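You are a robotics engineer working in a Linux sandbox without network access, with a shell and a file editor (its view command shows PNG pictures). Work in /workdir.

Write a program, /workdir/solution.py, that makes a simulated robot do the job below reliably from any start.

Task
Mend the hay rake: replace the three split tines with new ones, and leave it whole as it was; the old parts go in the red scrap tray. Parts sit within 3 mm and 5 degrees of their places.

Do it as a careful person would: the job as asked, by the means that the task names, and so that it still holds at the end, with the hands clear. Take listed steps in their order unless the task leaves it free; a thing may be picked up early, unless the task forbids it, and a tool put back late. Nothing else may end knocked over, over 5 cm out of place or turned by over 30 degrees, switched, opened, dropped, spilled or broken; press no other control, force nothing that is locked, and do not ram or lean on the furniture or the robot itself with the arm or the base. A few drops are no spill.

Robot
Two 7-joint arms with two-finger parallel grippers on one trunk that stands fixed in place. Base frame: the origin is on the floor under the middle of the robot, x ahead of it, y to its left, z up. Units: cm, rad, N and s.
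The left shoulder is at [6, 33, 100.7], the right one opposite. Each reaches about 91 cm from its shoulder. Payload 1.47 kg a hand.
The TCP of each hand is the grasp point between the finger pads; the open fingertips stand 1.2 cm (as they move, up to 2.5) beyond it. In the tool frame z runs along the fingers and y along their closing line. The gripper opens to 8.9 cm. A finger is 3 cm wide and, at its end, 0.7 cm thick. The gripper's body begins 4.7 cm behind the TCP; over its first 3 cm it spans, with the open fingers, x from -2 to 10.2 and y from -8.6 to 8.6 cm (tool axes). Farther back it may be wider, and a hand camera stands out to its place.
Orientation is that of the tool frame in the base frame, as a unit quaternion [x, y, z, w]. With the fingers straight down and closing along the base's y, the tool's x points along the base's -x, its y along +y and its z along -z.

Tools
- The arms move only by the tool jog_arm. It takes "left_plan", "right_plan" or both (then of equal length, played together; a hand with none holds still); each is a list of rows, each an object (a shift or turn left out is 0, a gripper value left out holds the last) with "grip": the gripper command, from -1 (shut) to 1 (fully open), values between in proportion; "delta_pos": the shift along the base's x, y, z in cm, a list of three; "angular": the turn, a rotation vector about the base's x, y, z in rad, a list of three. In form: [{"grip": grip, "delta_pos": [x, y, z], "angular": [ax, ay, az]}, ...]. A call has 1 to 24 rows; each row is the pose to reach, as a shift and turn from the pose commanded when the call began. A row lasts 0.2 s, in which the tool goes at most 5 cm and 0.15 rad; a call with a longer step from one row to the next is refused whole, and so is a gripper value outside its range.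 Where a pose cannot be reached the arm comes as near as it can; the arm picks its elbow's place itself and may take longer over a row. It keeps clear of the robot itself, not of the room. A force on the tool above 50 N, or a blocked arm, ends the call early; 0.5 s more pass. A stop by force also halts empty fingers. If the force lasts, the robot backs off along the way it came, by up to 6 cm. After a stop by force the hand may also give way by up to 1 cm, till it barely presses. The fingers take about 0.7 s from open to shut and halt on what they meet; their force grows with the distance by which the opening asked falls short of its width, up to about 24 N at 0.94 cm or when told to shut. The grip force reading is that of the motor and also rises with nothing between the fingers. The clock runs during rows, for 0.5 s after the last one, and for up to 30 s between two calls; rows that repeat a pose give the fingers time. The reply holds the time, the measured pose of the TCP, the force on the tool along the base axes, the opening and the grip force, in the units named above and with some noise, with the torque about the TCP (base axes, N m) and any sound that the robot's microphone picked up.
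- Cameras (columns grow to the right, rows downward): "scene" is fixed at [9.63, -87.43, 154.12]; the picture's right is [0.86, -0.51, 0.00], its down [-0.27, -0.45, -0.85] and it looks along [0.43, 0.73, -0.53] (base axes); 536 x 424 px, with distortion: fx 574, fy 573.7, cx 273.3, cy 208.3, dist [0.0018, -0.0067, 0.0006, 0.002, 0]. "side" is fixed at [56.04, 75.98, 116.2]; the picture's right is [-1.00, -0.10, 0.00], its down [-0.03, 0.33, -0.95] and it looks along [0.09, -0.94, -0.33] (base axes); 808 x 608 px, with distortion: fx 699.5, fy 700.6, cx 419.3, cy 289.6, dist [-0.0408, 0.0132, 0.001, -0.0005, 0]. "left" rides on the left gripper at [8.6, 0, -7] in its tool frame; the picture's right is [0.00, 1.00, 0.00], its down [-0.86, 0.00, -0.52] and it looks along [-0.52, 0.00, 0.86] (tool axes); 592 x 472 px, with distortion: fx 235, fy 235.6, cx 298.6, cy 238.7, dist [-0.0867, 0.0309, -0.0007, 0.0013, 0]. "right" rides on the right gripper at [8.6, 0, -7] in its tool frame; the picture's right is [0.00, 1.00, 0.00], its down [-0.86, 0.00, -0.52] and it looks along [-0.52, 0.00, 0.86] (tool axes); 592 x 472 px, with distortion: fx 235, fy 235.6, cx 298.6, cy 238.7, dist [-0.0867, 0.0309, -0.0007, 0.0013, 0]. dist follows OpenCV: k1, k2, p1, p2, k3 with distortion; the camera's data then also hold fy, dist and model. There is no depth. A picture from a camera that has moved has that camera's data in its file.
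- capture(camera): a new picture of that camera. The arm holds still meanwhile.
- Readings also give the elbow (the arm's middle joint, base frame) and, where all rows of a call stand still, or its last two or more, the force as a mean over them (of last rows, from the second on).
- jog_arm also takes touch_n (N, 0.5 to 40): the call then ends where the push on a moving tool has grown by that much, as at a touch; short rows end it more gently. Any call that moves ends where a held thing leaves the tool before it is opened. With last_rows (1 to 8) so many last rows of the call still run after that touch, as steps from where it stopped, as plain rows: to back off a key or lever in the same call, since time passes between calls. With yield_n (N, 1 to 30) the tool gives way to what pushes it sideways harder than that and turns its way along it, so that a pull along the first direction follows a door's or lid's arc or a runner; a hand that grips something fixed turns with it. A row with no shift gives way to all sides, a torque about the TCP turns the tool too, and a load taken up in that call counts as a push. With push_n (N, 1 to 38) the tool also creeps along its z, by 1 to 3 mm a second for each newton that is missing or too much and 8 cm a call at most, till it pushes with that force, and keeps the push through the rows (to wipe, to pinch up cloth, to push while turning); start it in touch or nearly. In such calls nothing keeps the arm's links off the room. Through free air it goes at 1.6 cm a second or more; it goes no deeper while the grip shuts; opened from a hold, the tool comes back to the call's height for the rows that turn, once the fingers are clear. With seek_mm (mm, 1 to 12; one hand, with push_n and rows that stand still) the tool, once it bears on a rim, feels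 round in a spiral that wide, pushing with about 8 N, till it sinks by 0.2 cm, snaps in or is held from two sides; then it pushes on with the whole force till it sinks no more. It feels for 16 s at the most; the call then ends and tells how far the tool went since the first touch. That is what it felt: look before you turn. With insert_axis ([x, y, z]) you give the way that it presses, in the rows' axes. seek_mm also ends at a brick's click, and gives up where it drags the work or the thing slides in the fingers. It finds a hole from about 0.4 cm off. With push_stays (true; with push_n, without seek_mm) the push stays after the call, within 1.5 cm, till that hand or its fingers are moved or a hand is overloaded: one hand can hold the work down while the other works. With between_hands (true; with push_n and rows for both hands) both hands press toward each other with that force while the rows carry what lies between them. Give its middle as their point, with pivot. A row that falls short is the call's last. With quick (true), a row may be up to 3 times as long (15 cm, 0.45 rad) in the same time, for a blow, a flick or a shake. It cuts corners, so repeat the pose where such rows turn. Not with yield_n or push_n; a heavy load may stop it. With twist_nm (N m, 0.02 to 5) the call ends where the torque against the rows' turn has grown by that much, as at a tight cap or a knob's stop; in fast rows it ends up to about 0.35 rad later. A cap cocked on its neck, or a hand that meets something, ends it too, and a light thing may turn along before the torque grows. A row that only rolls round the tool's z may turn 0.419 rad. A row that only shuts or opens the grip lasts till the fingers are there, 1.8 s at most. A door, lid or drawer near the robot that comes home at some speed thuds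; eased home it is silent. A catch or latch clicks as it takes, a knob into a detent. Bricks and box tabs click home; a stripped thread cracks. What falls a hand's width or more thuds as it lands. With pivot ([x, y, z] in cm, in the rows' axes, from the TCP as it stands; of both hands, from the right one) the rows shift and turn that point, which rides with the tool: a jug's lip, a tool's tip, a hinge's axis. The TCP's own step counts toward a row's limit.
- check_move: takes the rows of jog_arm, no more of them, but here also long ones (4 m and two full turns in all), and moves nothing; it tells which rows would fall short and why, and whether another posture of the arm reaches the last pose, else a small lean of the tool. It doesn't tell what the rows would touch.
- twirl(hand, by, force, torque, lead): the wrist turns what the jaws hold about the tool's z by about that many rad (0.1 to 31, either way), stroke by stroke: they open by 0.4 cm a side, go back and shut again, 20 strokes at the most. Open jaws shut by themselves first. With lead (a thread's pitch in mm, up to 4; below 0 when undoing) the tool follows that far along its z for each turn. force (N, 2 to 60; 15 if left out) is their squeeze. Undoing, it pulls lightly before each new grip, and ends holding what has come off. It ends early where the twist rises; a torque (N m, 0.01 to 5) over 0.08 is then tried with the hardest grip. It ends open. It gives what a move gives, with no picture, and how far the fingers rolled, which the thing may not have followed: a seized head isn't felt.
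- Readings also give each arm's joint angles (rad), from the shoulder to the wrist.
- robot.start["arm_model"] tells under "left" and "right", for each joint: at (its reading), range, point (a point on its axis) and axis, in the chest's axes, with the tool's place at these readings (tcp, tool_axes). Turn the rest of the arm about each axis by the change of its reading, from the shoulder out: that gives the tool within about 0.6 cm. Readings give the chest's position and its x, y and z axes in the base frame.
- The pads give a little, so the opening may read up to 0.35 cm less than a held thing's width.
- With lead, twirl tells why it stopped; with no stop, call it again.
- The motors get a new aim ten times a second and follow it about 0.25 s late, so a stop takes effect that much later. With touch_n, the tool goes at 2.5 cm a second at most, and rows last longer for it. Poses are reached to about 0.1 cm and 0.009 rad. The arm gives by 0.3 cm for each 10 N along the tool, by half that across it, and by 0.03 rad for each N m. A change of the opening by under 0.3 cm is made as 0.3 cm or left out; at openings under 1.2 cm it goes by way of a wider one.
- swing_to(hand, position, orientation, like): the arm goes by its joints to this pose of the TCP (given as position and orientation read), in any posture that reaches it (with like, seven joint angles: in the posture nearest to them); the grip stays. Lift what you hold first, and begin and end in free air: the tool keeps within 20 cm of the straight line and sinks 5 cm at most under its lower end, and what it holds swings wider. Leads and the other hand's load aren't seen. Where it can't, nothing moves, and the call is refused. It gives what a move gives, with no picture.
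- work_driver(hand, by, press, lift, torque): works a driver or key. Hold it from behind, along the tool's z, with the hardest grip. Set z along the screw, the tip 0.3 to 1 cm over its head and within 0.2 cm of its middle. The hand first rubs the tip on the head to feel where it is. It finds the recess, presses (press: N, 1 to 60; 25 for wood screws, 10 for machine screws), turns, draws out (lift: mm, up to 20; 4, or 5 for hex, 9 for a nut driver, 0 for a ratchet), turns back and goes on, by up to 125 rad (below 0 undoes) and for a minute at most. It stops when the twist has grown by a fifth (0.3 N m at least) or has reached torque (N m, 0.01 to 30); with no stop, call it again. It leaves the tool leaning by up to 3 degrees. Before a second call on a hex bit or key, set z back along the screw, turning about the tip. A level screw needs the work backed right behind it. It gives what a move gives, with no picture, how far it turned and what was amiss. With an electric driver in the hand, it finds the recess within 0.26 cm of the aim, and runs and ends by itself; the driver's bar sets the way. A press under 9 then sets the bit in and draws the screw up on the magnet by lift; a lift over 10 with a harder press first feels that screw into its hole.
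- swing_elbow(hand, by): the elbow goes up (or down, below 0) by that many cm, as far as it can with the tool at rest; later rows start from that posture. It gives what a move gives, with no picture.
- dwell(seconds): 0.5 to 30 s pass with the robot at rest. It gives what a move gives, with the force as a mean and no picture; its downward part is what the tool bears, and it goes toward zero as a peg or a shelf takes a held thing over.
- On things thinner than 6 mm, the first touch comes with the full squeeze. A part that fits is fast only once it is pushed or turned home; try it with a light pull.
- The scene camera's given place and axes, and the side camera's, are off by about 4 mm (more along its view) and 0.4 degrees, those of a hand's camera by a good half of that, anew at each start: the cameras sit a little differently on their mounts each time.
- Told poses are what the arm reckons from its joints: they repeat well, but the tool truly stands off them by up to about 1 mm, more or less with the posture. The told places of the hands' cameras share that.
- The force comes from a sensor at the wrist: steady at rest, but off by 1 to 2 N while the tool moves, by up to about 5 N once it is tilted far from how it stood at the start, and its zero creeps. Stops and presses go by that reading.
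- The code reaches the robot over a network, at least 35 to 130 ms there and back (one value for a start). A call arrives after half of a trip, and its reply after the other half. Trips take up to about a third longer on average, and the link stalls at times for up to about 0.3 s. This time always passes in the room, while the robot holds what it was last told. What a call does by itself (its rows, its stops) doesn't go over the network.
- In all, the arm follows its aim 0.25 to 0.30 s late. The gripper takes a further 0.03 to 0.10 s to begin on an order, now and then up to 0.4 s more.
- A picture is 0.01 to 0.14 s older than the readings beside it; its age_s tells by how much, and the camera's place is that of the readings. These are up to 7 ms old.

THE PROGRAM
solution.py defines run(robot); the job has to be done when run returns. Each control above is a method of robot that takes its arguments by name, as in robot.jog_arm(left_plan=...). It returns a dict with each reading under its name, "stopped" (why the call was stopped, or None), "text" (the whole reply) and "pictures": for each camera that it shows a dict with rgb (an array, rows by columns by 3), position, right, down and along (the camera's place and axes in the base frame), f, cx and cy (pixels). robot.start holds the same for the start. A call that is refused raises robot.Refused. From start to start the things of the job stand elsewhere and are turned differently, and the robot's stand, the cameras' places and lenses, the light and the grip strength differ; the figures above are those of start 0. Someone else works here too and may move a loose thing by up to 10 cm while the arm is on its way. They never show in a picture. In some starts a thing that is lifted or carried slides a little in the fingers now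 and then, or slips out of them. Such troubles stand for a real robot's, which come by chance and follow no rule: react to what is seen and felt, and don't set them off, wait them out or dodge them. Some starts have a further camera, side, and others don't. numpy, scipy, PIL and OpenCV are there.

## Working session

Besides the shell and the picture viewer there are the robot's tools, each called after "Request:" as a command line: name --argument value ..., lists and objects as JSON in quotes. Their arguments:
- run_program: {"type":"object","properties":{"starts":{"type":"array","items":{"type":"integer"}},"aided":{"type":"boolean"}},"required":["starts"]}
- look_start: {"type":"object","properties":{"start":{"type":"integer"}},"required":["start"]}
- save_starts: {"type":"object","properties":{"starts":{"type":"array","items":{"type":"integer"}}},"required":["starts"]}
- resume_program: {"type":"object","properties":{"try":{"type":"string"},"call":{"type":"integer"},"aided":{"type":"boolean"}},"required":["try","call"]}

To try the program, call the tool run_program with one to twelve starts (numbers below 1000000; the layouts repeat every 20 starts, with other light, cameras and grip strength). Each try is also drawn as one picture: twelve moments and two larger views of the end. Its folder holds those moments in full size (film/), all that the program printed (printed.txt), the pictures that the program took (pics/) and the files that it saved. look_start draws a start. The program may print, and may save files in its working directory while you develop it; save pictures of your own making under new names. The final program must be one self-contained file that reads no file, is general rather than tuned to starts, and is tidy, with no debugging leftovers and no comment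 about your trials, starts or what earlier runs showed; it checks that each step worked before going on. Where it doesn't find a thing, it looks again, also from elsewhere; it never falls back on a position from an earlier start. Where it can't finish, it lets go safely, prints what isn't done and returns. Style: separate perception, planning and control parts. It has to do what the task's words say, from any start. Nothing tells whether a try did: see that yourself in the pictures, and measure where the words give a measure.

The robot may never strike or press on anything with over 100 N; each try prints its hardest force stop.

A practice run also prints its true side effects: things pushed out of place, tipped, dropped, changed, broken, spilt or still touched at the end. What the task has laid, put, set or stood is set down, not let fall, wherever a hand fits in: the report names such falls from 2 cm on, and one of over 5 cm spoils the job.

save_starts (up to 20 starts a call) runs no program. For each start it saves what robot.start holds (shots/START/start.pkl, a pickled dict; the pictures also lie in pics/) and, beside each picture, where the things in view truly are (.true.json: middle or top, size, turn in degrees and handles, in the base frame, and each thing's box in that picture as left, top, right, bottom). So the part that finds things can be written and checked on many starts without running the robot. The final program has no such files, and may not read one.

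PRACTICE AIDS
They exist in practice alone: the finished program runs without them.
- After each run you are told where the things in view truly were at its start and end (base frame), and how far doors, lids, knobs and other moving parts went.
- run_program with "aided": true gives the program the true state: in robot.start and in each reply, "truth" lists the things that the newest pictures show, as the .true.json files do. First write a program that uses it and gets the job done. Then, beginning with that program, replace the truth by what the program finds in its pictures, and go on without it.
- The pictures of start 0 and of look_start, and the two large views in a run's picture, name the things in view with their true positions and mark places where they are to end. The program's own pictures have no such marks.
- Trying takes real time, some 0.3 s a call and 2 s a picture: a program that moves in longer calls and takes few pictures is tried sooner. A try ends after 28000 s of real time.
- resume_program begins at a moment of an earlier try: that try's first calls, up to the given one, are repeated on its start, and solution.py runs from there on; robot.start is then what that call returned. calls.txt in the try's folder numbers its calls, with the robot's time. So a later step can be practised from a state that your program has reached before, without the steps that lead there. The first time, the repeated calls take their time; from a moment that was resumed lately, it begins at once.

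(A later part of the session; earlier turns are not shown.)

View /workdir/view/m.png

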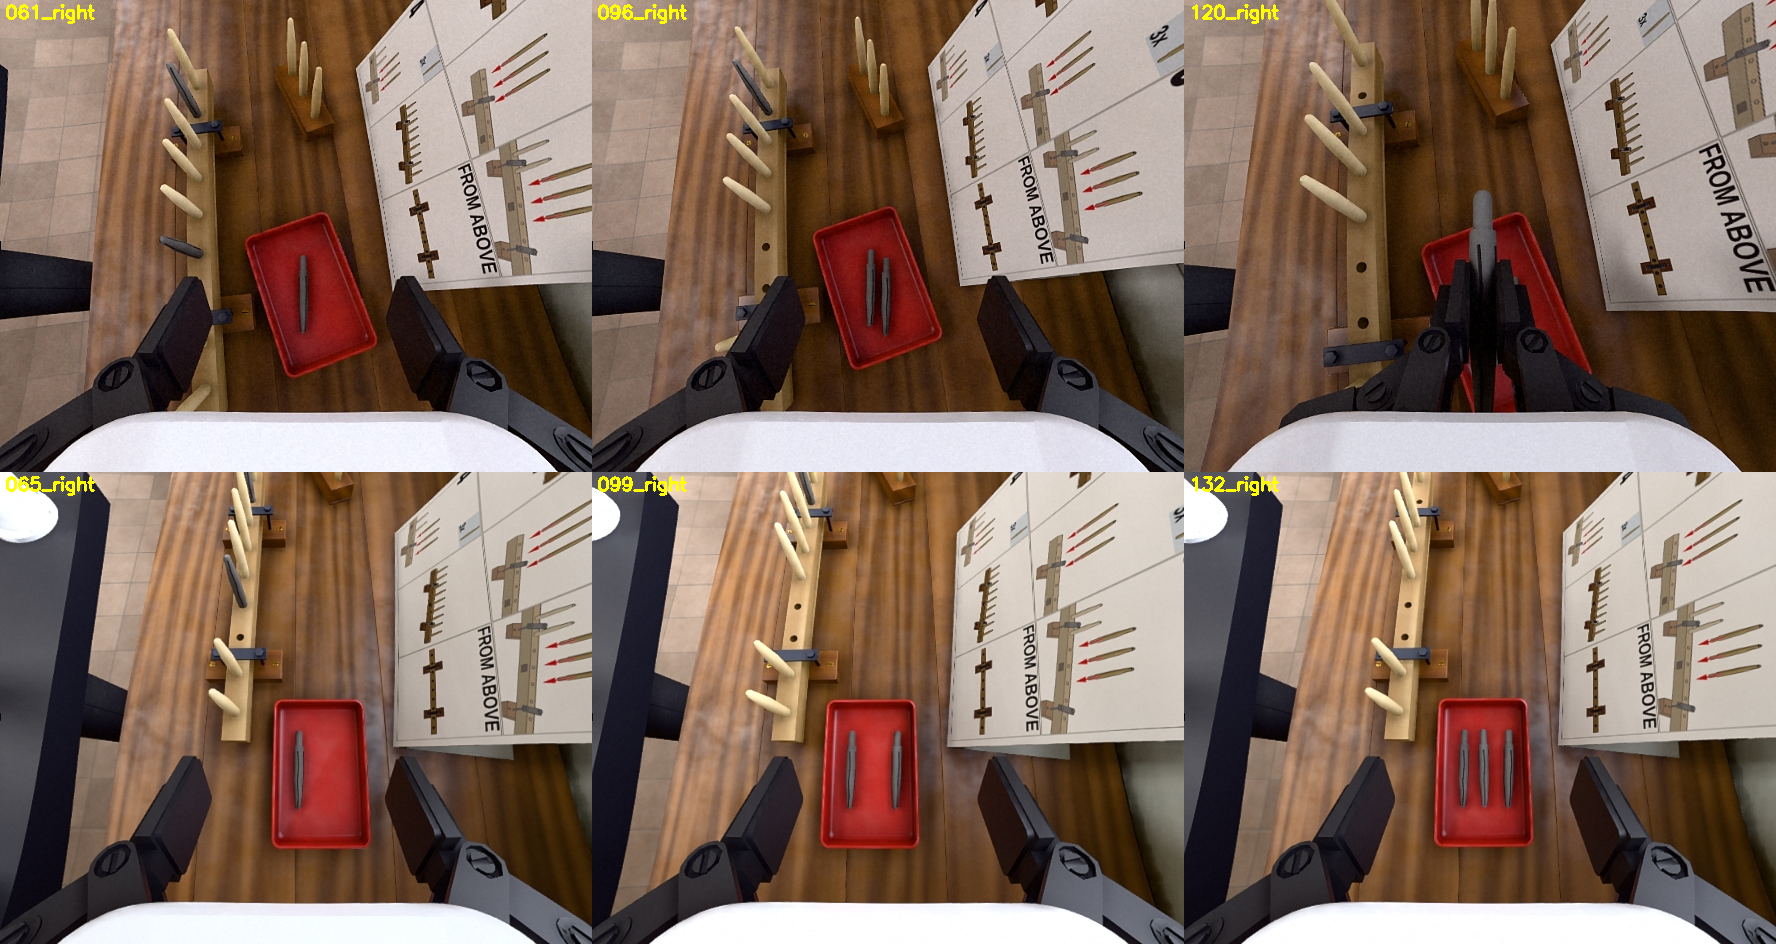

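```bash
cd /workdir/dev && ls && wc -l p*.py dbg.py && cat build.sh && cat p0_head.py
```

```text
a1.py
build.sh
camlib.py
data.py
dbg.py
e1.py
e2.py
e3.py
explib.py
keep.sh
kin0.py
lib.py
mont.py
p0_head.py
p1_see.py
p2_plan.py
p3_ctrl.py
p4_job.py
t1.py
t2.py
t3.py
t4.py
t5.py
t6.py
t_col.py
t_col2.py
t_f.py
t_plan.py
  235 p0_head.py
  412 p1_see.py
  291 p2_plan.py
  163 p3_ctrl.py
  474 p4_job.py
   26 dbg.py
 1601 total
#!/bin/bash
# build.sh dev [extra] | final
cd /workdir/dev
if [ "$1" = final ]; then
  cat p0_head.py p1_see.py p2_plan.py p3_ctrl.py p4_job.py | grep -v '^ *note(' > ../solution.py
else
  cat p0_head.py p1_see.py p2_plan.py p3_ctrl.py p4_job.py dbg.py $2 > ../solution.py
fi
python -m py_compile ../solution.py && wc -l ../solution.py; rm -rf ../__pycache__
"""Mend the hay rake: pull the split tines, lay them in the red tray, press new ones home.

The file has four parts: perception (pictures -> places), planning (places -> hand poses),
control (hand poses -> robot calls) and the job, which ties them together and checks each step.
Units are cm, rad and N, in the robot's base frame.
"""
import copy
import itertools
import math
from collections import Counter
from dataclasses import dataclass

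import cv2
import numpy as np
from scipy import ndimage
from scipy.spatial.transform import Rotation

# ------------------------------------------------------------------ the parts and the workplace

BENCH_Z = 74.0
BENCH_X, BENCH_Y = (28.0, 98.0), (-56.0, 72.0)      # the area that is searched

TINE_LENGTH, TINE_RADIUS, TENON_LENGTH = 11.0, 0.7, 2.2
# A tine's outline, from the foot up: (height, radius).
TINE_OUTLINE = np.array([(0.0, 0.3), (0.25, 0.5), (2.19, 0.5), (2.2, 0.7), (7.2, 0.7),
                         (10.7, 0.4), (11.0, 0.22)])
HOLE_RADIUS = 0.55

RAKE_TINES, RAKE_PITCH, SPLIT_TINES = 9, 5.6, 3
BEAM_TOP, BEAM_HALF = BENCH_Z + 5.2, (26.0, 1.5)
RAKE_FOOT = BEAM_TOP - TENON_LENGTH
CLAMP_OFFSET = 2.5 * RAKE_PITCH

BLOCK_TOP, BLOCK_PITCH = BENCH_Z + 3.0, 5.0
BLOCK_FOOT = BLOCK_TOP - TENON_LENGTH

TRAY_FLOOR, TRAY_RIM = BENCH_Z + 0.4, BENCH_Z + 3.0
TRAY_OUTER, TRAY_BASE, TRAY_INNER = (10.0, 6.5), (9.6, 6.1), (9.2, 5.7)     # half sizes

LEAFLET_HALF_WIDTH, LEAFLET_LENGTH, LEAFLET_LEAN = 21.15, 29.5, math.radians(30)

FULL_OPENING = 8.9
CAMERA_MOUNT = np.array([8.6, 0.0, -7.0])            # in the frame of the tool
HANDS = ("left", "right")
OUTWARD = {"left": 1.0, "right": -1.0}               # the sign of y on each hand's own side
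UP = np.array([0.0, 0.0, 1.0])
DEG = math.pi / 180


class Trouble(Exception):
    """A step did not work out; the message tells why."""


def unit(vector):
    vector = np.asarray(vector, float)
    return vector / np.linalg.norm(vector, axis=-1, keepdims=True)


def heading(angle):
    """The level unit vector at this angle from the base's x."""
    return np.array([math.cos(angle), math.sin(angle), 0.0])


def bearing(vector):
    return math.atan2(vector[1], vector[0])


def at_height(point, z):
    return np.array([point[0], point[1], z], float)


def turn(rotation_vector):
    return Rotation.from_rotvec(rotation_vector).as_matrix()


def turn_between(old, new):
    """The rotation vector that takes the axes `old` to the axes `new`."""
    return Rotation.from_matrix(new @ old.T).as_rotvec()


def tine_radius(height):
    return np.interp(height, *TINE_OUTLINE.T)


@dataclass(eq=False)
class Pose:
    """A place and axes (as columns) of the tool."""
    point: np.ndarray
    axes: np.ndarray

    def shifted(self, shift):
        return Pose(self.point + shift, self.axes)

    def backed(self, distance):
        return self.shifted(-distance * self.axes[:, 2])

    def raised_to(self, z):
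        return Pose(at_height(self.point, max(z, self.point[2])), self.axes)

    def to_tool(self, tine):
        return Tine((tine.foot - self.point) @ self.axes, tine.axis @ self.axes, tine.split)

    def to_base(self, tine):
        return Tine(self.point + self.axes @ tine.foot, self.axes @ tine.axis, tine.split)


@dataclass(eq=False)
class Tine:
    """A tine: the middle of its foot, and the direction from the foot to the tip."""
    foot: np.ndarray
    axis: np.ndarray
    split: bool = False

    def at(self, height):
        return self.foot + np.multiply.outer(height, self.axis)

    @property
    def middle(self):
        return self.at(TINE_LENGTH / 2)

    def centred(self):
        """A tine in the tool's frame, once the fingers have shut on it."""
        return Tine(self.foot * [1, 0, 1], unit(self.axis * [1, 0, 1]), self.split)

    def reversed(self):
        return Tine(self.at(TINE_LENGTH), -self.axis, self.split)


@dataclass(eq=False)
class Oblong:
    """A long thing on the bench: its middle, and the bearing of its long side."""
    middle: np.ndarray
    angle: float

    @property
    def along(self):
        return heading(self.angle)

    @property
    def across(self):
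        return heading(self.angle - math.pi / 2)

    def point(self, along, across, z):
        return (at_height(self.middle, 0) + np.multiply.outer(along, self.along)
                + np.multiply.outer(across, self.across) + np.multiply.outer(z, UP))

    def moved(self, change):
        """The same thing, shifted by x and y and turned by an angle."""
        return type(self)(self.middle + [change[0], change[1], 0], self.angle + change[2])

    def local(self, points):
        """Where points lie along and across the thing."""
        offset = np.asarray(points) - self.middle
        return np.stack([offset @ self.along, offset @ self.across], -1)


class Rake(Oblong):
    def seat(self, index):
        """A tine as it stands when it is home in the hole of that number."""
        return Tine(self.point((index - RAKE_TINES // 2) * RAKE_PITCH, 0, RAKE_FOOT), UP)


def finger_reach(opening):
    """How far the fingertips stand beyond the tool's point at this opening."""
    return 2.45 - 1.25 * (opening / FULL_OPENING) ** 3


def hand_boxes(opening):
    """The hand as boxes in the tool's frame: rows of (low corner, high corner)."""
    half, tip = opening / 2, finger_reach(opening)
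    boxes = [((0, -2.4, -13), (10.8, 2.4, -4.7)),                                 # camera
             ((-4.6, -5.5, -27), (4.6, 5.5, -10)),                                # wrist
             ((-2.6, -half - 5.3, -10), (2.6, half + 5.3, -4.7)),                 # body
             ((-1.5, -half - 3.5, -4.7), (1.5, half + 3.5, tip - 5.3))]           # links
    for thick, low, high in ((0.7, 1.2, 0), (1.3, 4.3, 1.2), (2.4, 5.3, 4.3)):    # fingers
        boxes.append(((-1.5, half, tip - low), (1.5, half + thick, tip - high)))
        boxes.append(((-1.5, -half - thick, tip - low), (1.5, -half, tip - high)))
    return np.array(boxes, float)


def balls(points, radius):
    points = np.reshape(points, (-1, 3))
    return np.c_[points, np.full(len(points), radius)]


def tine_balls(tine):
    heights = np.linspace(0.5, TINE_LENGTH - 0.4, 12)
    return np.c_[tine.at(heights), tine_radius(heights)]


def segment_gap(first, second):
    """The least distance between the axes of two tines."""
    heights = np.linspace(0, TINE_LENGTH, 12)
    return np.linalg.norm(first.at(heights)[:, None] - second.at(heights), axis=2).min()


def rake_balls(rake, filled):
    """The beam, its two clamps and the tines in the holes `filled`, as balls (x, y, z, radius)."""
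    parts = [tine_balls(rake.seat(index)) for index in filled]
    along = np.linspace(0.7 - BEAM_HALF[0], BEAM_HALF[0] - 0.7, 50)
    for across, z in itertools.product((-0.9, 0.9), (BEAM_TOP - 0.7, BEAM_TOP - 2.5)):
        parts.append(balls(rake.point(along, across, z), 0.75))
    for clamp in (-CLAMP_OFFSET, CLAMP_OFFSET):
        parts.append(balls(rake.point(clamp, np.linspace(-3.6, 3.6, 9), BEAM_TOP + 0.1), 0.85))
        for side in (-1.4, 0, 1.4):
            parts.append(balls(rake.point(clamp + side, np.linspace(-5.3, 5.3, 9), BENCH_Z + 1), 1.1))
    return np.vstack(parts)


def block_balls(feet):
    """The block under spare tines whose feet are at these places."""
    corners = [(x, y, BLOCK_TOP - BLOCK_FOOT - 1) for x in (-1.5, 0, 1.5) for y in (-1.5, 0, 1.5)]
    return balls(np.reshape(feet, (-1, 1, 3)) + corners, 1.1)


def rim_points(tray, half, z, steps=np.linspace(-1, 1, 20)):
    return np.vstack([tray.point(steps * half[0], side * half[1], z) for side in (-1, 1)]
                     + [tray.point(side * half[0], steps * half[1], z) for side in (-1, 1)])


def tray_balls(tray):
    half = np.add(TRAY_OUTER, TRAY_INNER) / 2
    return np.vstack([balls(rim_points(tray, half, z), 0.4) for z in (TRAY_RIM - 0.4, TRAY_RIM - 1.6)])


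def leaflet_points(leaflet, along, up):
    """Points of the leaning leaflet; both numbers run from -1 to 1 over it."""
    length = (up + 1) / 2 * LEAFLET_LENGTH
    return leaflet.point(along * LEAFLET_HALF_WIDTH, length * math.sin(LEAFLET_LEAN),
                         BENCH_Z + length * math.cos(LEAFLET_LEAN))


def leaflet_balls(leaflet):
    return balls(leaflet_points(leaflet, *np.meshgrid(np.linspace(-1, 1, 22), np.linspace(-1, 1, 15))), 0.5)
```

```bash
cd /workdir/dev && cat p1_see.py
```

```text
# ---------------------------------------------------------------------------------- perception

# The outline of a finger as its own hand's camera sees it, in the frame of the tool and with y
# counted from the pad: (one end of an edge, its other end, a direction out of the finger).
FINGER_EDGES = np.array([[(1.36, 0.4, 1.23), (1.36, 0.75, 1.23), (0, 0, 1)],
                         [(1.0, 0.1, 1.21), (-1.0, 0.1, 1.21), (0, 0, 1)],
                         [(-1.5, 0.06, 0.7), (-1.5, 0.06, -1.6), (-1, 0, 0)],
                         [(1.36, 0.86, 1.0), (1.36, 0.86, -0.2), (0, 1, 0)]])
EDGE_MAPS = ("pale", "dark", "light", "warm")
TINE_CELLS = 54          # how many half-centimetre squares a lying tine covers


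class View:
    """A picture from a hand's camera, with the means to measure in it."""

    def __init__(self, picture, pose, opening, mount_error=np.zeros(3)):
        self.pose, self.opening = pose, opening
        self.origin = np.array(picture["position"]) + pose.axes @ mount_error
        self.axes = np.array([picture["right"], picture["down"], picture["along"]]).T
        self.lens = np.array([[picture["f"], 0, picture["cx"]],
                              [0, picture.get("fy", picture["f"]), picture["cy"]], [0, 0, 1]])
        self.distortion = np.array(picture.get("dist", np.zeros(5)), float)
        red, green, blue = cv2.split(cv2.GaussianBlur(np.float32(picture["rgb"]), (0, 0), 0.8))
        total = red + green + blue + 150
        yellow, warm = (2 * green - red - blue) / total, 8 * (green - blue) / total
        # In "pale" a sound tine, in "dark" a split one and in "red" the tray is about 1 above the rest.
        self.maps = {"pale": np.maximum(20 * yellow, -1) + 0.8 * np.log(green + 20) + 1.5 * np.minimum(warm, 0.55),
                     "dark": -1.5 * np.log(red + 20) - 4 * (red - blue) / total,
                     "light": 1.8 * np.log(red + 20), "white": np.log(blue + 20), "warm": warm,
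                     "red": np.clip(-8 * yellow - 0.2, 0, 1)}
        for name in ("pale", "dark"):
            self.maps[f"{name} ridge"] = ndimage.white_tophat(cv2.blur(self.maps[name], (3, 3)), 21)
        self.free = self.past_hand(*red.shape)

    def pixels(self, points):
        """Rows and columns of points; far outside the picture for those that it cannot show."""
        x, y, depth = np.moveaxis((points - self.origin) @ self.axes, -1, 0)
        ahead = 2 * depth > np.hypot(x, y)
        x, y = x / np.where(ahead, depth, np.inf), y / np.where(ahead, depth, np.inf)
        k1, k2, p1, p2, k3 = self.distortion
        r2 = x * x + y * y
        gain = 1 + r2 * (k1 + r2 * (k2 + r2 * k3)) + 2 * (p1 * y + p2 * x)
        column = self.lens[0, 0] * (x * gain + p2 * r2) + self.lens[0, 2]
        row = self.lens[1, 1] * (y * gain + p1 * r2) + self.lens[1, 2]
        return np.where(ahead, [row, column], -1000.0)

    def rays(self, rows, columns):
        pixels = np.stack([columns, rows], -1).astype(float)
        flat = cv2.undistortPoints(pixels.reshape(-1, 1, 2), self.lens, self.distortion)
        return np.insert(flat.reshape(pixels.shape), 2, 1.0, axis=-1) @ self.axes.T

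    def past_hand(self, height, width):
        """Which pixels look past the camera's own hand."""
        rays = self.rays(*np.mgrid[2:height:4, 2:width:4]) @ self.pose.axes
        ends = (hand_boxes(self.opening)[1:, :, None, None] - CAMERA_MOUNT) / (rays + 1e-9)
        enter, leave = ends.min(1).max(-1), ends.max(1).min(-1)
        hidden = cv2.dilate(np.uint8(((enter < leave) & (leave > 0)).any(0)), np.ones((3, 3)))
        return cv2.resize(hidden, (width, height), interpolation=cv2.INTER_NEAREST) == 0

    def without(self, things):
        """The same view, with what these balls cover left out."""
        other, covered = copy.copy(self), np.zeros(self.free.shape, np.uint8)
        sight = unit(things[:, :3] - self.origin)
        first = unit(np.cross(sight, self.axes[:, 0]))
        angles = np.arange(8)[:, None, None] * math.pi / 4
        rims = things[:, :3] + (things[:, 3:] + 0.25) * (np.cos(angles) * first
                                                         + np.sin(angles) * np.cross(sight, first))
        for rim in self.pixels(rims)[::-1].T:
            if rim.min() > -1000:
                cv2.fillConvexPoly(covered, np.int32(rim.round()), 1)
        other.free = self.free & (covered == 0)
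        return other

    def read(self, name, points):
        """A map's values at points of the room; NaN where they are not in sight."""
        pixels = self.pixels(points)
        values = ndimage.map_coordinates(self.maps[name], pixels, order=1)
        return np.where(ndimage.map_coordinates(self.free, pixels, order=0), values, np.nan)

    def pixel_size(self, points):
        return np.linalg.norm(points - self.origin, axis=-1) / self.lens[0, 0]

    def edges(self, points, outward, reach, names):
        """How far outward of each point the clearest edge lies, and how strong it is."""
        size = self.pixel_size(points)[:, None]
        steps = np.linspace(-1, 1, 25)
        offsets = steps * (reach + 2.5 * size)
        inner, outer = (points[:, None] + (offsets + side * size)[..., None] * outward[:, None]
                        for side in (-1, 1))
        jump = np.sqrt(sum((self.read(name, inner) - self.read(name, outer)) ** 2 for name in names))
        unseen = np.isnan(jump[:, 6:19]).any(1)
        jump = np.nan_to_num(jump)
        best = (jump * (1 - 0.5 * steps ** 2)).argmax(1)[:, None]
        strength = np.take_along_axis(jump, best, 1)
        near = np.abs(offsets - np.take_along_axis(offsets, best, 1)) < 2 * size
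        weights = near * np.maximum(jump - 0.7 * strength, 1e-9)
        return (offsets * weights).sum(1) / weights.sum(1), np.where(unseen, np.nan, strength[:, 0])


def fit_outline(views, outline, spread, reaches=(0.5, 0.3, 0.1, 0.0), names=EDGE_MAPS):
    """Changes a model until its outline lies on the edges in the pictures.

    `outline(view, change)` gives points of the outline and the directions out of it, and `spread`
    how large each number of the change is likely to be. Returns the change, and the share of the
    outline in sight that then lies on an edge.
    """
    spread, change = np.array(spread), np.zeros(len(spread))
    for reach in reaches:
        parts = []
        for view in views:
            points, outward = outline(view, change)
            gaps, strength = view.edges(points, outward, reach, names)
            slopes = [((outline(view, change + 0.01 * step)[0] - points) * outward).sum(1) / 0.01
                      for step in np.diag(spread)]
            parts.append(np.c_[strength, (np.array([gaps, *slopes]) / view.pixel_size(points)).T])
        rows = np.vstack(parts)
        rows = rows[~np.isnan(rows[:, 0])]
        trust, gaps, slopes = np.clip(3.5 * rows[:, 0] - 0.4, 0, 1), rows[:, 1], rows[:, 2:]
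        step, scale = np.zeros(len(spread)), 0.8 + 5 * reach
        for _ in range(6):
            weighted = slopes.T * trust / (1 + ((gaps - slopes @ step) / scale) ** 2) ** 2
            step = np.linalg.solve(weighted @ slopes + np.eye(len(spread)),
                                   weighted @ gaps - change / spread)
        change = change + step * spread
    return change, (trust * (np.abs(gaps - slopes @ step) < 1.3)).sum() / (len(rows) + 3)


def find_mount_error(views):
    """How far the camera sits from its given place, judged by the open fingers in its pictures."""
    def outline(view, change):
        edges = FINGER_EDGES + np.outer([1, 1, 0], [0, view.opening / 2, 0])
        start, end, out = np.moveaxis(np.vstack([edges, edges * [1, -1, 1]]), 1, 0)
        points = np.linspace(start, end, 5) - change
        normals = unit(np.cross(end - start, points - CAMERA_MOUNT))
        normals *= np.sign((normals * out).sum(-1, keepdims=True))
        return (view.pose.point + points.reshape(-1, 3) @ view.pose.axes.T,
                normals.reshape(-1, 3) @ view.pose.axes.T)

    whole = [copy.copy(view) for view in views]
    for view in whole:
        view.free = np.ones_like(view.free)
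    error, support = fit_outline(whole, outline, [0.2] * 3)
    return error if support > 0.5 else np.zeros(3)


def tine_outline(view, tine, lowest=0.0):
    """Points on the outline of a tine above a height, and the directions out of it."""
    side = unit(np.cross(tine.axis, tine.foot - view.origin))
    heights = np.r_[0.5:1.4:0.4, 2.5:10.6:0.6]
    heights = heights[heights > lowest]
    outward = [np.tile(sign * side, (len(heights), 1)) for sign in (-1, 1)]
    points = [tine.at(heights) + tine_radius(heights)[:, None] * out for out in outward]
    ends = [(lowest, -1, [-50, -25, 0, 25, 50]), (TINE_LENGTH, 1, [-50, -25, 0, 25, 50]),
            (TENON_LENGTH, -1, [-65, 65])]
    for height, sign, angles in ends:
        angles, rings = np.c_[angles] * DEG, TINE_OUTLINE[sign * (height - TINE_OUTLINE[:, 0]) >= 0]
        out = sign * np.cos(angles) * unit(np.cross(tine.at(height) - view.origin, side)) + np.sin(angles) * side
        radial = unit(out - np.outer(out @ tine.axis, tine.axis) + 1e-6 * side)
        corners = tine.at(rings[:, 0])[:, None] + rings[:, 1, None, None] * radial
        points.append(corners[(corners * out).sum(-1).argmax(0), np.arange(len(out))])
        outward.append(out)
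    return np.vstack(points), np.vstack(outward)


def tine_contrast(views, feet, axes, split, lowest):
    """For many guesses at once, how clearly a tine shows there: 1 is clear, 0 not at all."""
    heights = np.linspace(lowest + 0.6, TINE_LENGTH - 0.6, 7)[:, None, None]
    beside = tine_radius(heights) + 0.55
    name, total, count = "dark" if split else "pale", 0.0, 3.0
    for view in views:
        middles, side = feet + heights * axes, unit(np.cross(axes, feet - view.origin))
        inside = view.read(name, middles)
        outside = np.fmax(view.read(name, middles + beside * side), view.read(name, middles - beside * side))
        ends = middles[[0, -1]]
        beyond = view.read(name, ends + [[[-1.3]], [[1.3]]] * unit(np.cross(ends - view.origin, side)))
        contrast = np.tanh(1.4 * np.vstack([inside - outside, inside[[0, -1]] - beyond]))
        total, count = total + np.nansum(contrast, 0), count + np.isfinite(contrast).sum(0)
    return total / count


def middle_value(values):
    """The median of those values that are in sight."""
    values = values[np.isfinite(values)]
    return np.median(values) if len(values) else np.nan


def grid(x_range, y_range, step, z):
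    x, y = np.meshgrid(np.arange(*x_range, step), np.arange(*y_range, step), indexing="ij")
    return np.stack([x, y, np.full_like(x, z)], -1)


def standing_map(views, feet, split):
    return tine_contrast(views, feet.reshape(-1, 3), UP, split, TENON_LENGTH).reshape(feet.shape[:2])


def best_row(scores, feet, offsets, angles):
    """The row of places, at these offsets along a line, with the best mean score: (score, row)."""
    step, best = feet[1, 0, 0] - feet[0, 0, 0], (-math.inf, None)
    for angle in angles:
        total = 0
        for dx, dy, _ in np.outer(offsets, heading(angle)) / step:
            total = total + cv2.warpAffine(scores, np.array([[1, 0, -dy], [0, 1, -dx]]), scores.shape[::-1])
        place = np.unravel_index(total.argmax(), total.shape)
        if total[place] / len(offsets) > best[0]:
            best = (total[place] / len(offsets), Oblong(at_height(feet[place], 0), angle))
    return best


def fit_rake(views, rake, filled, spread=(0.5, 0.5, 0.02)):
    """The rake moved onto the outlines of the tines in the holes `filled`, and how well it fits."""
    def outline(view, change):
        parts = [tine_outline(view, rake.moved(change).seat(index), TENON_LENGTH) for index in filled]
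        return [np.vstack(part) for part in zip(*parts)]

    change, support = fit_outline(views, outline, spread)
    return rake.moved(change), support


def find_rake(views):
    """The rake, as a row of nine standing tines; or None."""
    feet = grid(BENCH_X, BENCH_Y, 0.4, RAKE_FOOT)
    scores = np.maximum(standing_map(views, feet, False), standing_map(views, feet, True))
    offsets = (np.arange(RAKE_TINES) - RAKE_TINES // 2) * RAKE_PITCH
    score, row = best_row(scores, feet, offsets, np.arange(50, 130, 0.75) * DEG)
    rake, support = fit_rake(views, Rake(row.middle, row.angle), range(RAKE_TINES))
    note("rake", score, support, rake)
    return rake if score > 0.4 and support > 0.6 else None


def seat_state(views, rake, index):
    """What stands in one of the rake's holes: "sound", "split" or "nothing".

    A sound tine is as pale as the beam; a split one is weathered dark grey.
    """
    tine, support = fit_tine(views, rake.seat(index), np.diag([0.15, 0.15, 0.4]), 0.02 * np.eye(3)[:2], TENON_LENGTH)
    beam = rake.point(np.linspace(-22, 22, 40), 0, BEAM_TOP - 1.5)
    darker = middle_value(np.hstack([view.read("dark", tine.at(np.linspace(4, 10, 7)))
                                     - middle_value(view.read("dark", beam)) for view in views]))
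    note("seat", index, support, darker, tine.foot - rake.seat(index).foot)
    return "nothing" if support < 0.55 else "split" if darker > 0.55 else "sound"


def fit_tine(views, tine, shifts, turns=(), lowest=0.0, pivot=None):
    """A tine moved onto its outline by about these shifts and turns, and how well it then fits."""
    shifts, turns = np.reshape(shifts, (-1, 3)), np.reshape(turns, (-1, 3))
    pivot = tine.middle if pivot is None else pivot

    def moved(change):
        rotation = turn(change[len(shifts):] @ turns)
        return Tine(pivot + rotation @ (tine.foot - pivot) + change[:len(shifts)] @ shifts,
                    rotation @ tine.axis, tine.split)

    change, support = fit_outline(views, lambda view, change: tine_outline(view, moved(change), lowest),
                                  np.ones(len(shifts) + len(turns)))
    return moved(change), support


def find_spares(views):
    """The new tines that stand in their block, the clearest first."""
    feet = grid(BENCH_X, BENCH_Y, 0.3, BLOCK_FOOT)
    scores = standing_map(views, feet, False)
    peaks = (scores == ndimage.maximum_filter(scores, 9)) & (scores > 0.42)
    found = []
    for score, foot in sorted(zip(scores[peaks], feet[peaks].tolist()), reverse=True)[:10]:
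        tine, support = fit_tine(views, Tine(np.array(foot), UP), 0.5 * np.eye(3)[:2], lowest=TENON_LENGTH)
        note("spare?", score, support, tine.foot)
        if support > 0.78 and all(np.linalg.norm(tine.foot - other.foot) > 3 for other in found):
            found.append(tine)
    return found


def fit_tray(views, rough):
    """The tray moved onto the outline of what is red; or None if that does not fit."""
    def outline(view, change):
        tray, steps = rough.moved(change), np.linspace(-0.85, 0.85, 12)
        outward = np.repeat([-tray.across, tray.across, -tray.along, tray.along], len(steps), 0)
        rim, base = rim_points(tray, TRAY_OUTER, TRAY_RIM, steps), rim_points(tray, TRAY_BASE, BENCH_Z, steps)
        base += (view.origin - base) * (TRAY_RIM - BENCH_Z) / (view.origin[2] - BENCH_Z)
        return np.where(((base - rim) * outward).sum(1, keepdims=True) > 0, base, rim), outward

    change, support = fit_outline(views, outline, (2, 2, 0.2), (2.5, 1.5, 0.8, 0.4, 0.2), ("red",))
    note("tray", support, change)
    return rough.moved(change) if support > 0.5 else None


def find_tray(views):
    """The red tray; or None."""
    places = grid(BENCH_X, BENCH_Y, 0.5, (BENCH_Z + TRAY_RIM) / 2)
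    votes = np.array([view.read("red", places) for view in views]) - 0.5
    votes = np.nansum(votes, 0) / np.maximum(np.isfinite(votes).sum(0), 1)
    best, rough = 0.1, None
    for angle in np.arange(0, 180, 5) * DEG:
        spread = Oblong(np.zeros(3), angle).local(grid((-12, 12.1), (-12, 12.1), 0.5, 0))
        shape = np.float64((np.abs(spread) < TRAY_OUTER).all(-1))
        scores = cv2.filter2D(votes, -1, cv2.blur(shape, (5, 5)) / shape.sum())
        if scores.max() > best:
            best, rough = scores.max(), Oblong(at_height(places.reshape(-1, 3)[scores.argmax()], 0), angle)
    return rough and fit_tray(views, rough)


def find_hole(views, near):
    """The mouth of an empty hole in the beam, near that point; or None."""
    places = grid(near[0] + np.array([-1, 1]), near[1] + np.array([-1, 1]), 0.1, BEAM_TOP).reshape(-1, 3)
    ring = np.array([heading(angle) for angle in np.arange(0, 360, 20) * DEG])
    contrast = np.hstack([view.read("light", places[:, None] + 0.85 * ring)
                          - view.read("light", places[:, None] + 0.3 * ring) for view in views])
    scores = np.nansum(np.minimum(contrast, 1), 1) / (np.isfinite(contrast).sum(1) + 2)
    rough = places[scores.argmax()]
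    change, support = fit_outline(views, lambda view, change: (rough + [*change, 0] + HOLE_RADIUS * ring, ring),
                                  (0.3, 0.3), (0.3, 0.2, 0.1), ("light",))
    note("hole", scores.max(), support, rough + [*change, 0] - near)
    return rough + [*change, 0] if scores.max() > 0.45 and support > 0.5 else None


def fit_leaflet(views, rough):
    """The leaflet moved onto its outline, and how well it then fits."""
    def outline(view, change):
        leaflet, steps = rough.moved(change), np.linspace(-0.9, 0.9, 14)
        ends = np.repeat([-1.0, 1.0], len(steps))
        along, up = np.r_[steps, steps, ends], np.r_[ends, steps, steps]
        points = leaflet_points(leaflet, along, up)
        sight, outward = unit(points - view.origin), leaflet_points(leaflet, along + np.trunc(along), up + np.trunc(up)) - points
        return points, unit(np.cross(sight, np.cross(outward, sight)))

    change, support = fit_outline(views, outline, (2, 2, 0.1), (3, 2, 1.5, 1, 0.5, 0.3), ("white", "light"))
    return rough.moved(change), support


def find_leaflet(views):
    """The lower edge of the leaflet that stands behind the work; or None."""
    places = grid(BENCH_X, BENCH_Y, 1.0, BENCH_Z)
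    steps = np.array([view.read("white", places + [0.5, 0, 1.2]) - view.read("white", places - [1.5, 0, 0])
                      for view in views])
    scores = np.nansum(np.tanh(3 * steps), 0) / (np.isfinite(steps).sum(0) + 0.3)
    for _ in range(8):
        _, edge = best_row(scores, places, np.linspace(-1, 1, 21) * LEAFLET_HALF_WIDTH, np.arange(44, 137, 2) * DEG)
        leaflet, support = fit_leaflet(views, edge)
        note("leaflet", support, leaflet)
        if support > 0.6:
            return leaflet
        scores[(np.abs(edge.local(places)) < (LEAFLET_HALF_WIDTH, 3)).all(-1)] = 0
    return None


def tray_contents(views, tray):
    """The places in the tray, along and across it, that are seen to hold something."""
    local = grid((-8.5, 8.6), (-5, 5.1), 0.5, 0)[..., :2].reshape(-1, 2)
    red = np.array([view.read("red", tray.point(*local.T, TRAY_FLOOR + TINE_RADIUS)) for view in views])
    return local[np.fmax.reduce(red) < 0.15]


def foot_first(views, tine):
    """Above 0 if the tine's widths fit this way round, below 0 if the other way; 1 is a clear case."""
    heights, rows = np.arange(0.5, TINE_LENGTH - 0.4, 0.125), []
    own, other = tine_radius(heights), tine_radius(TINE_LENGTH - heights)
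    for view in views:
        side = np.tile(unit(np.cross(tine.axis, tine.foot - view.origin)), (len(heights), 1))
        gaps, strength = zip(*(view.edges(tine.at(heights) + out * (own + other)[:, None] / 2, out, 0.15, EDGE_MAPS)
                               for out in (side, -side)))
        seen = np.min(strength, 0) > 0.2
        rows.append(np.c_[np.mean(gaps, 0) - middle_value(np.mean(gaps, 0)[seen]), (own - other) / 2][seen])
    found, expected = np.vstack(rows).T
    return np.clip(found, -0.12, 0.12) @ expected / (expected @ expected + 0.01)


def fit_loose(views, tine):
    """A loose tine moved onto its outline and the right way round, and how well it then fits."""
    side = unit(np.cross(UP, tine.axis) + 1e-6)
    flat = abs(tine.axis[2]) < 0.08 and tine.middle[2] < TRAY_FLOOR + 1.1
    turns = [0.1 * np.cross(tine.axis, side), (0.02 if flat else 0.1) * side]
    tine, support = fit_tine(views, tine, np.diag([0.5, 0.5, 0.15 if flat else 0.5]), turns)
    return (tine if foot_first(views, tine) > 0 else tine.reversed()), support


def find_loose(views, split, around, reach):
    """The tines of one kind that lie or lean within reach of a point, the clearest first."""
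    spans = [around[0] + np.array([-reach, reach]), around[1] + np.array([-reach, reach])]
    middles = np.stack([grid(*spans, 0.5, BENCH_Z + z) for z in np.arange(TINE_RADIUS, 6.5, 0.65)], 2)
    ridges = np.array([view.read("dark ridge" if split else "pale ridge", middles) for view in views])
    scores = np.nansum(np.tanh(1.4 * ridges) - 0.3, 0) / (np.isfinite(ridges).sum(0) + 1)
    middles = middles.reshape(-1, 3)[np.argsort(-scores, None)[:1500], None, None]
    rise = np.minimum((middles[..., 2:] - BENCH_Z - TINE_RADIUS) / (TINE_LENGTH / 2), 0.95) * [[[-1]], [[0]], [[1]]]
    level = np.array([heading(angle) for angle in np.arange(0, 180, 7.5) * DEG])
    axes = level * np.sqrt(1 - rise ** 2) + rise * UP
    feet, axes = (middles - axes * TINE_LENGTH / 2).reshape(-1, 3), axes.reshape(-1, 3)
    scores, found = tine_contrast(views, feet, axes, split, 0.0), []
    for _ in range(5):
        best = scores.argmax()
        tine, support = fit_loose(views, fit_loose(views, Tine(feet[best], axes[best], split))[0])
        note("loose?", scores[best], support, tine.middle, tine.axis, foot_first(views, tine))
        if scores[best] > 0.4 and support > 0.7 and all(segment_gap(tine, other) > 0.8 for other in found):
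            found.append(tine)
        offsets = feet + axes * TINE_LENGTH / 2 - tine.at(np.linspace(0, TINE_LENGTH, 8))[:, None]
        scores[np.linalg.norm(offsets * [1, 1, 0.4], axis=2).min(0) < 1.3] = -1
        scores[best] = -1
    return found


def find_held(view, held):
    """Where a tine now sits between the fingers, in the tool's frame; None if it does not show."""
    tine, closing = view.pose.to_base(held), view.pose.axes[:, 1]
    pivot = tine.at((1.3 * UP - held.foot) @ held.axis)
    shifts = [0.6 * tine.axis, 0.1 * closing, 0.12 * np.cross(tine.axis, closing)]
    best, found = 0.5, None
    for slide in (0, -0.8, 0.8, -1.6, 1.6, -2.4):
        fitted, support = fit_tine([view], Tine(tine.at(slide), tine.axis, tine.split), shifts,
                                   [2.5 * DEG * closing], pivot=pivot)
        if support > best:
            best, found = support + 0.08, view.pose.to_tool(fitted)
    note("held", best - 0.08, found and (found.foot - held.foot, np.cross(held.axis, found.axis)[1] / DEG))
    return found
```

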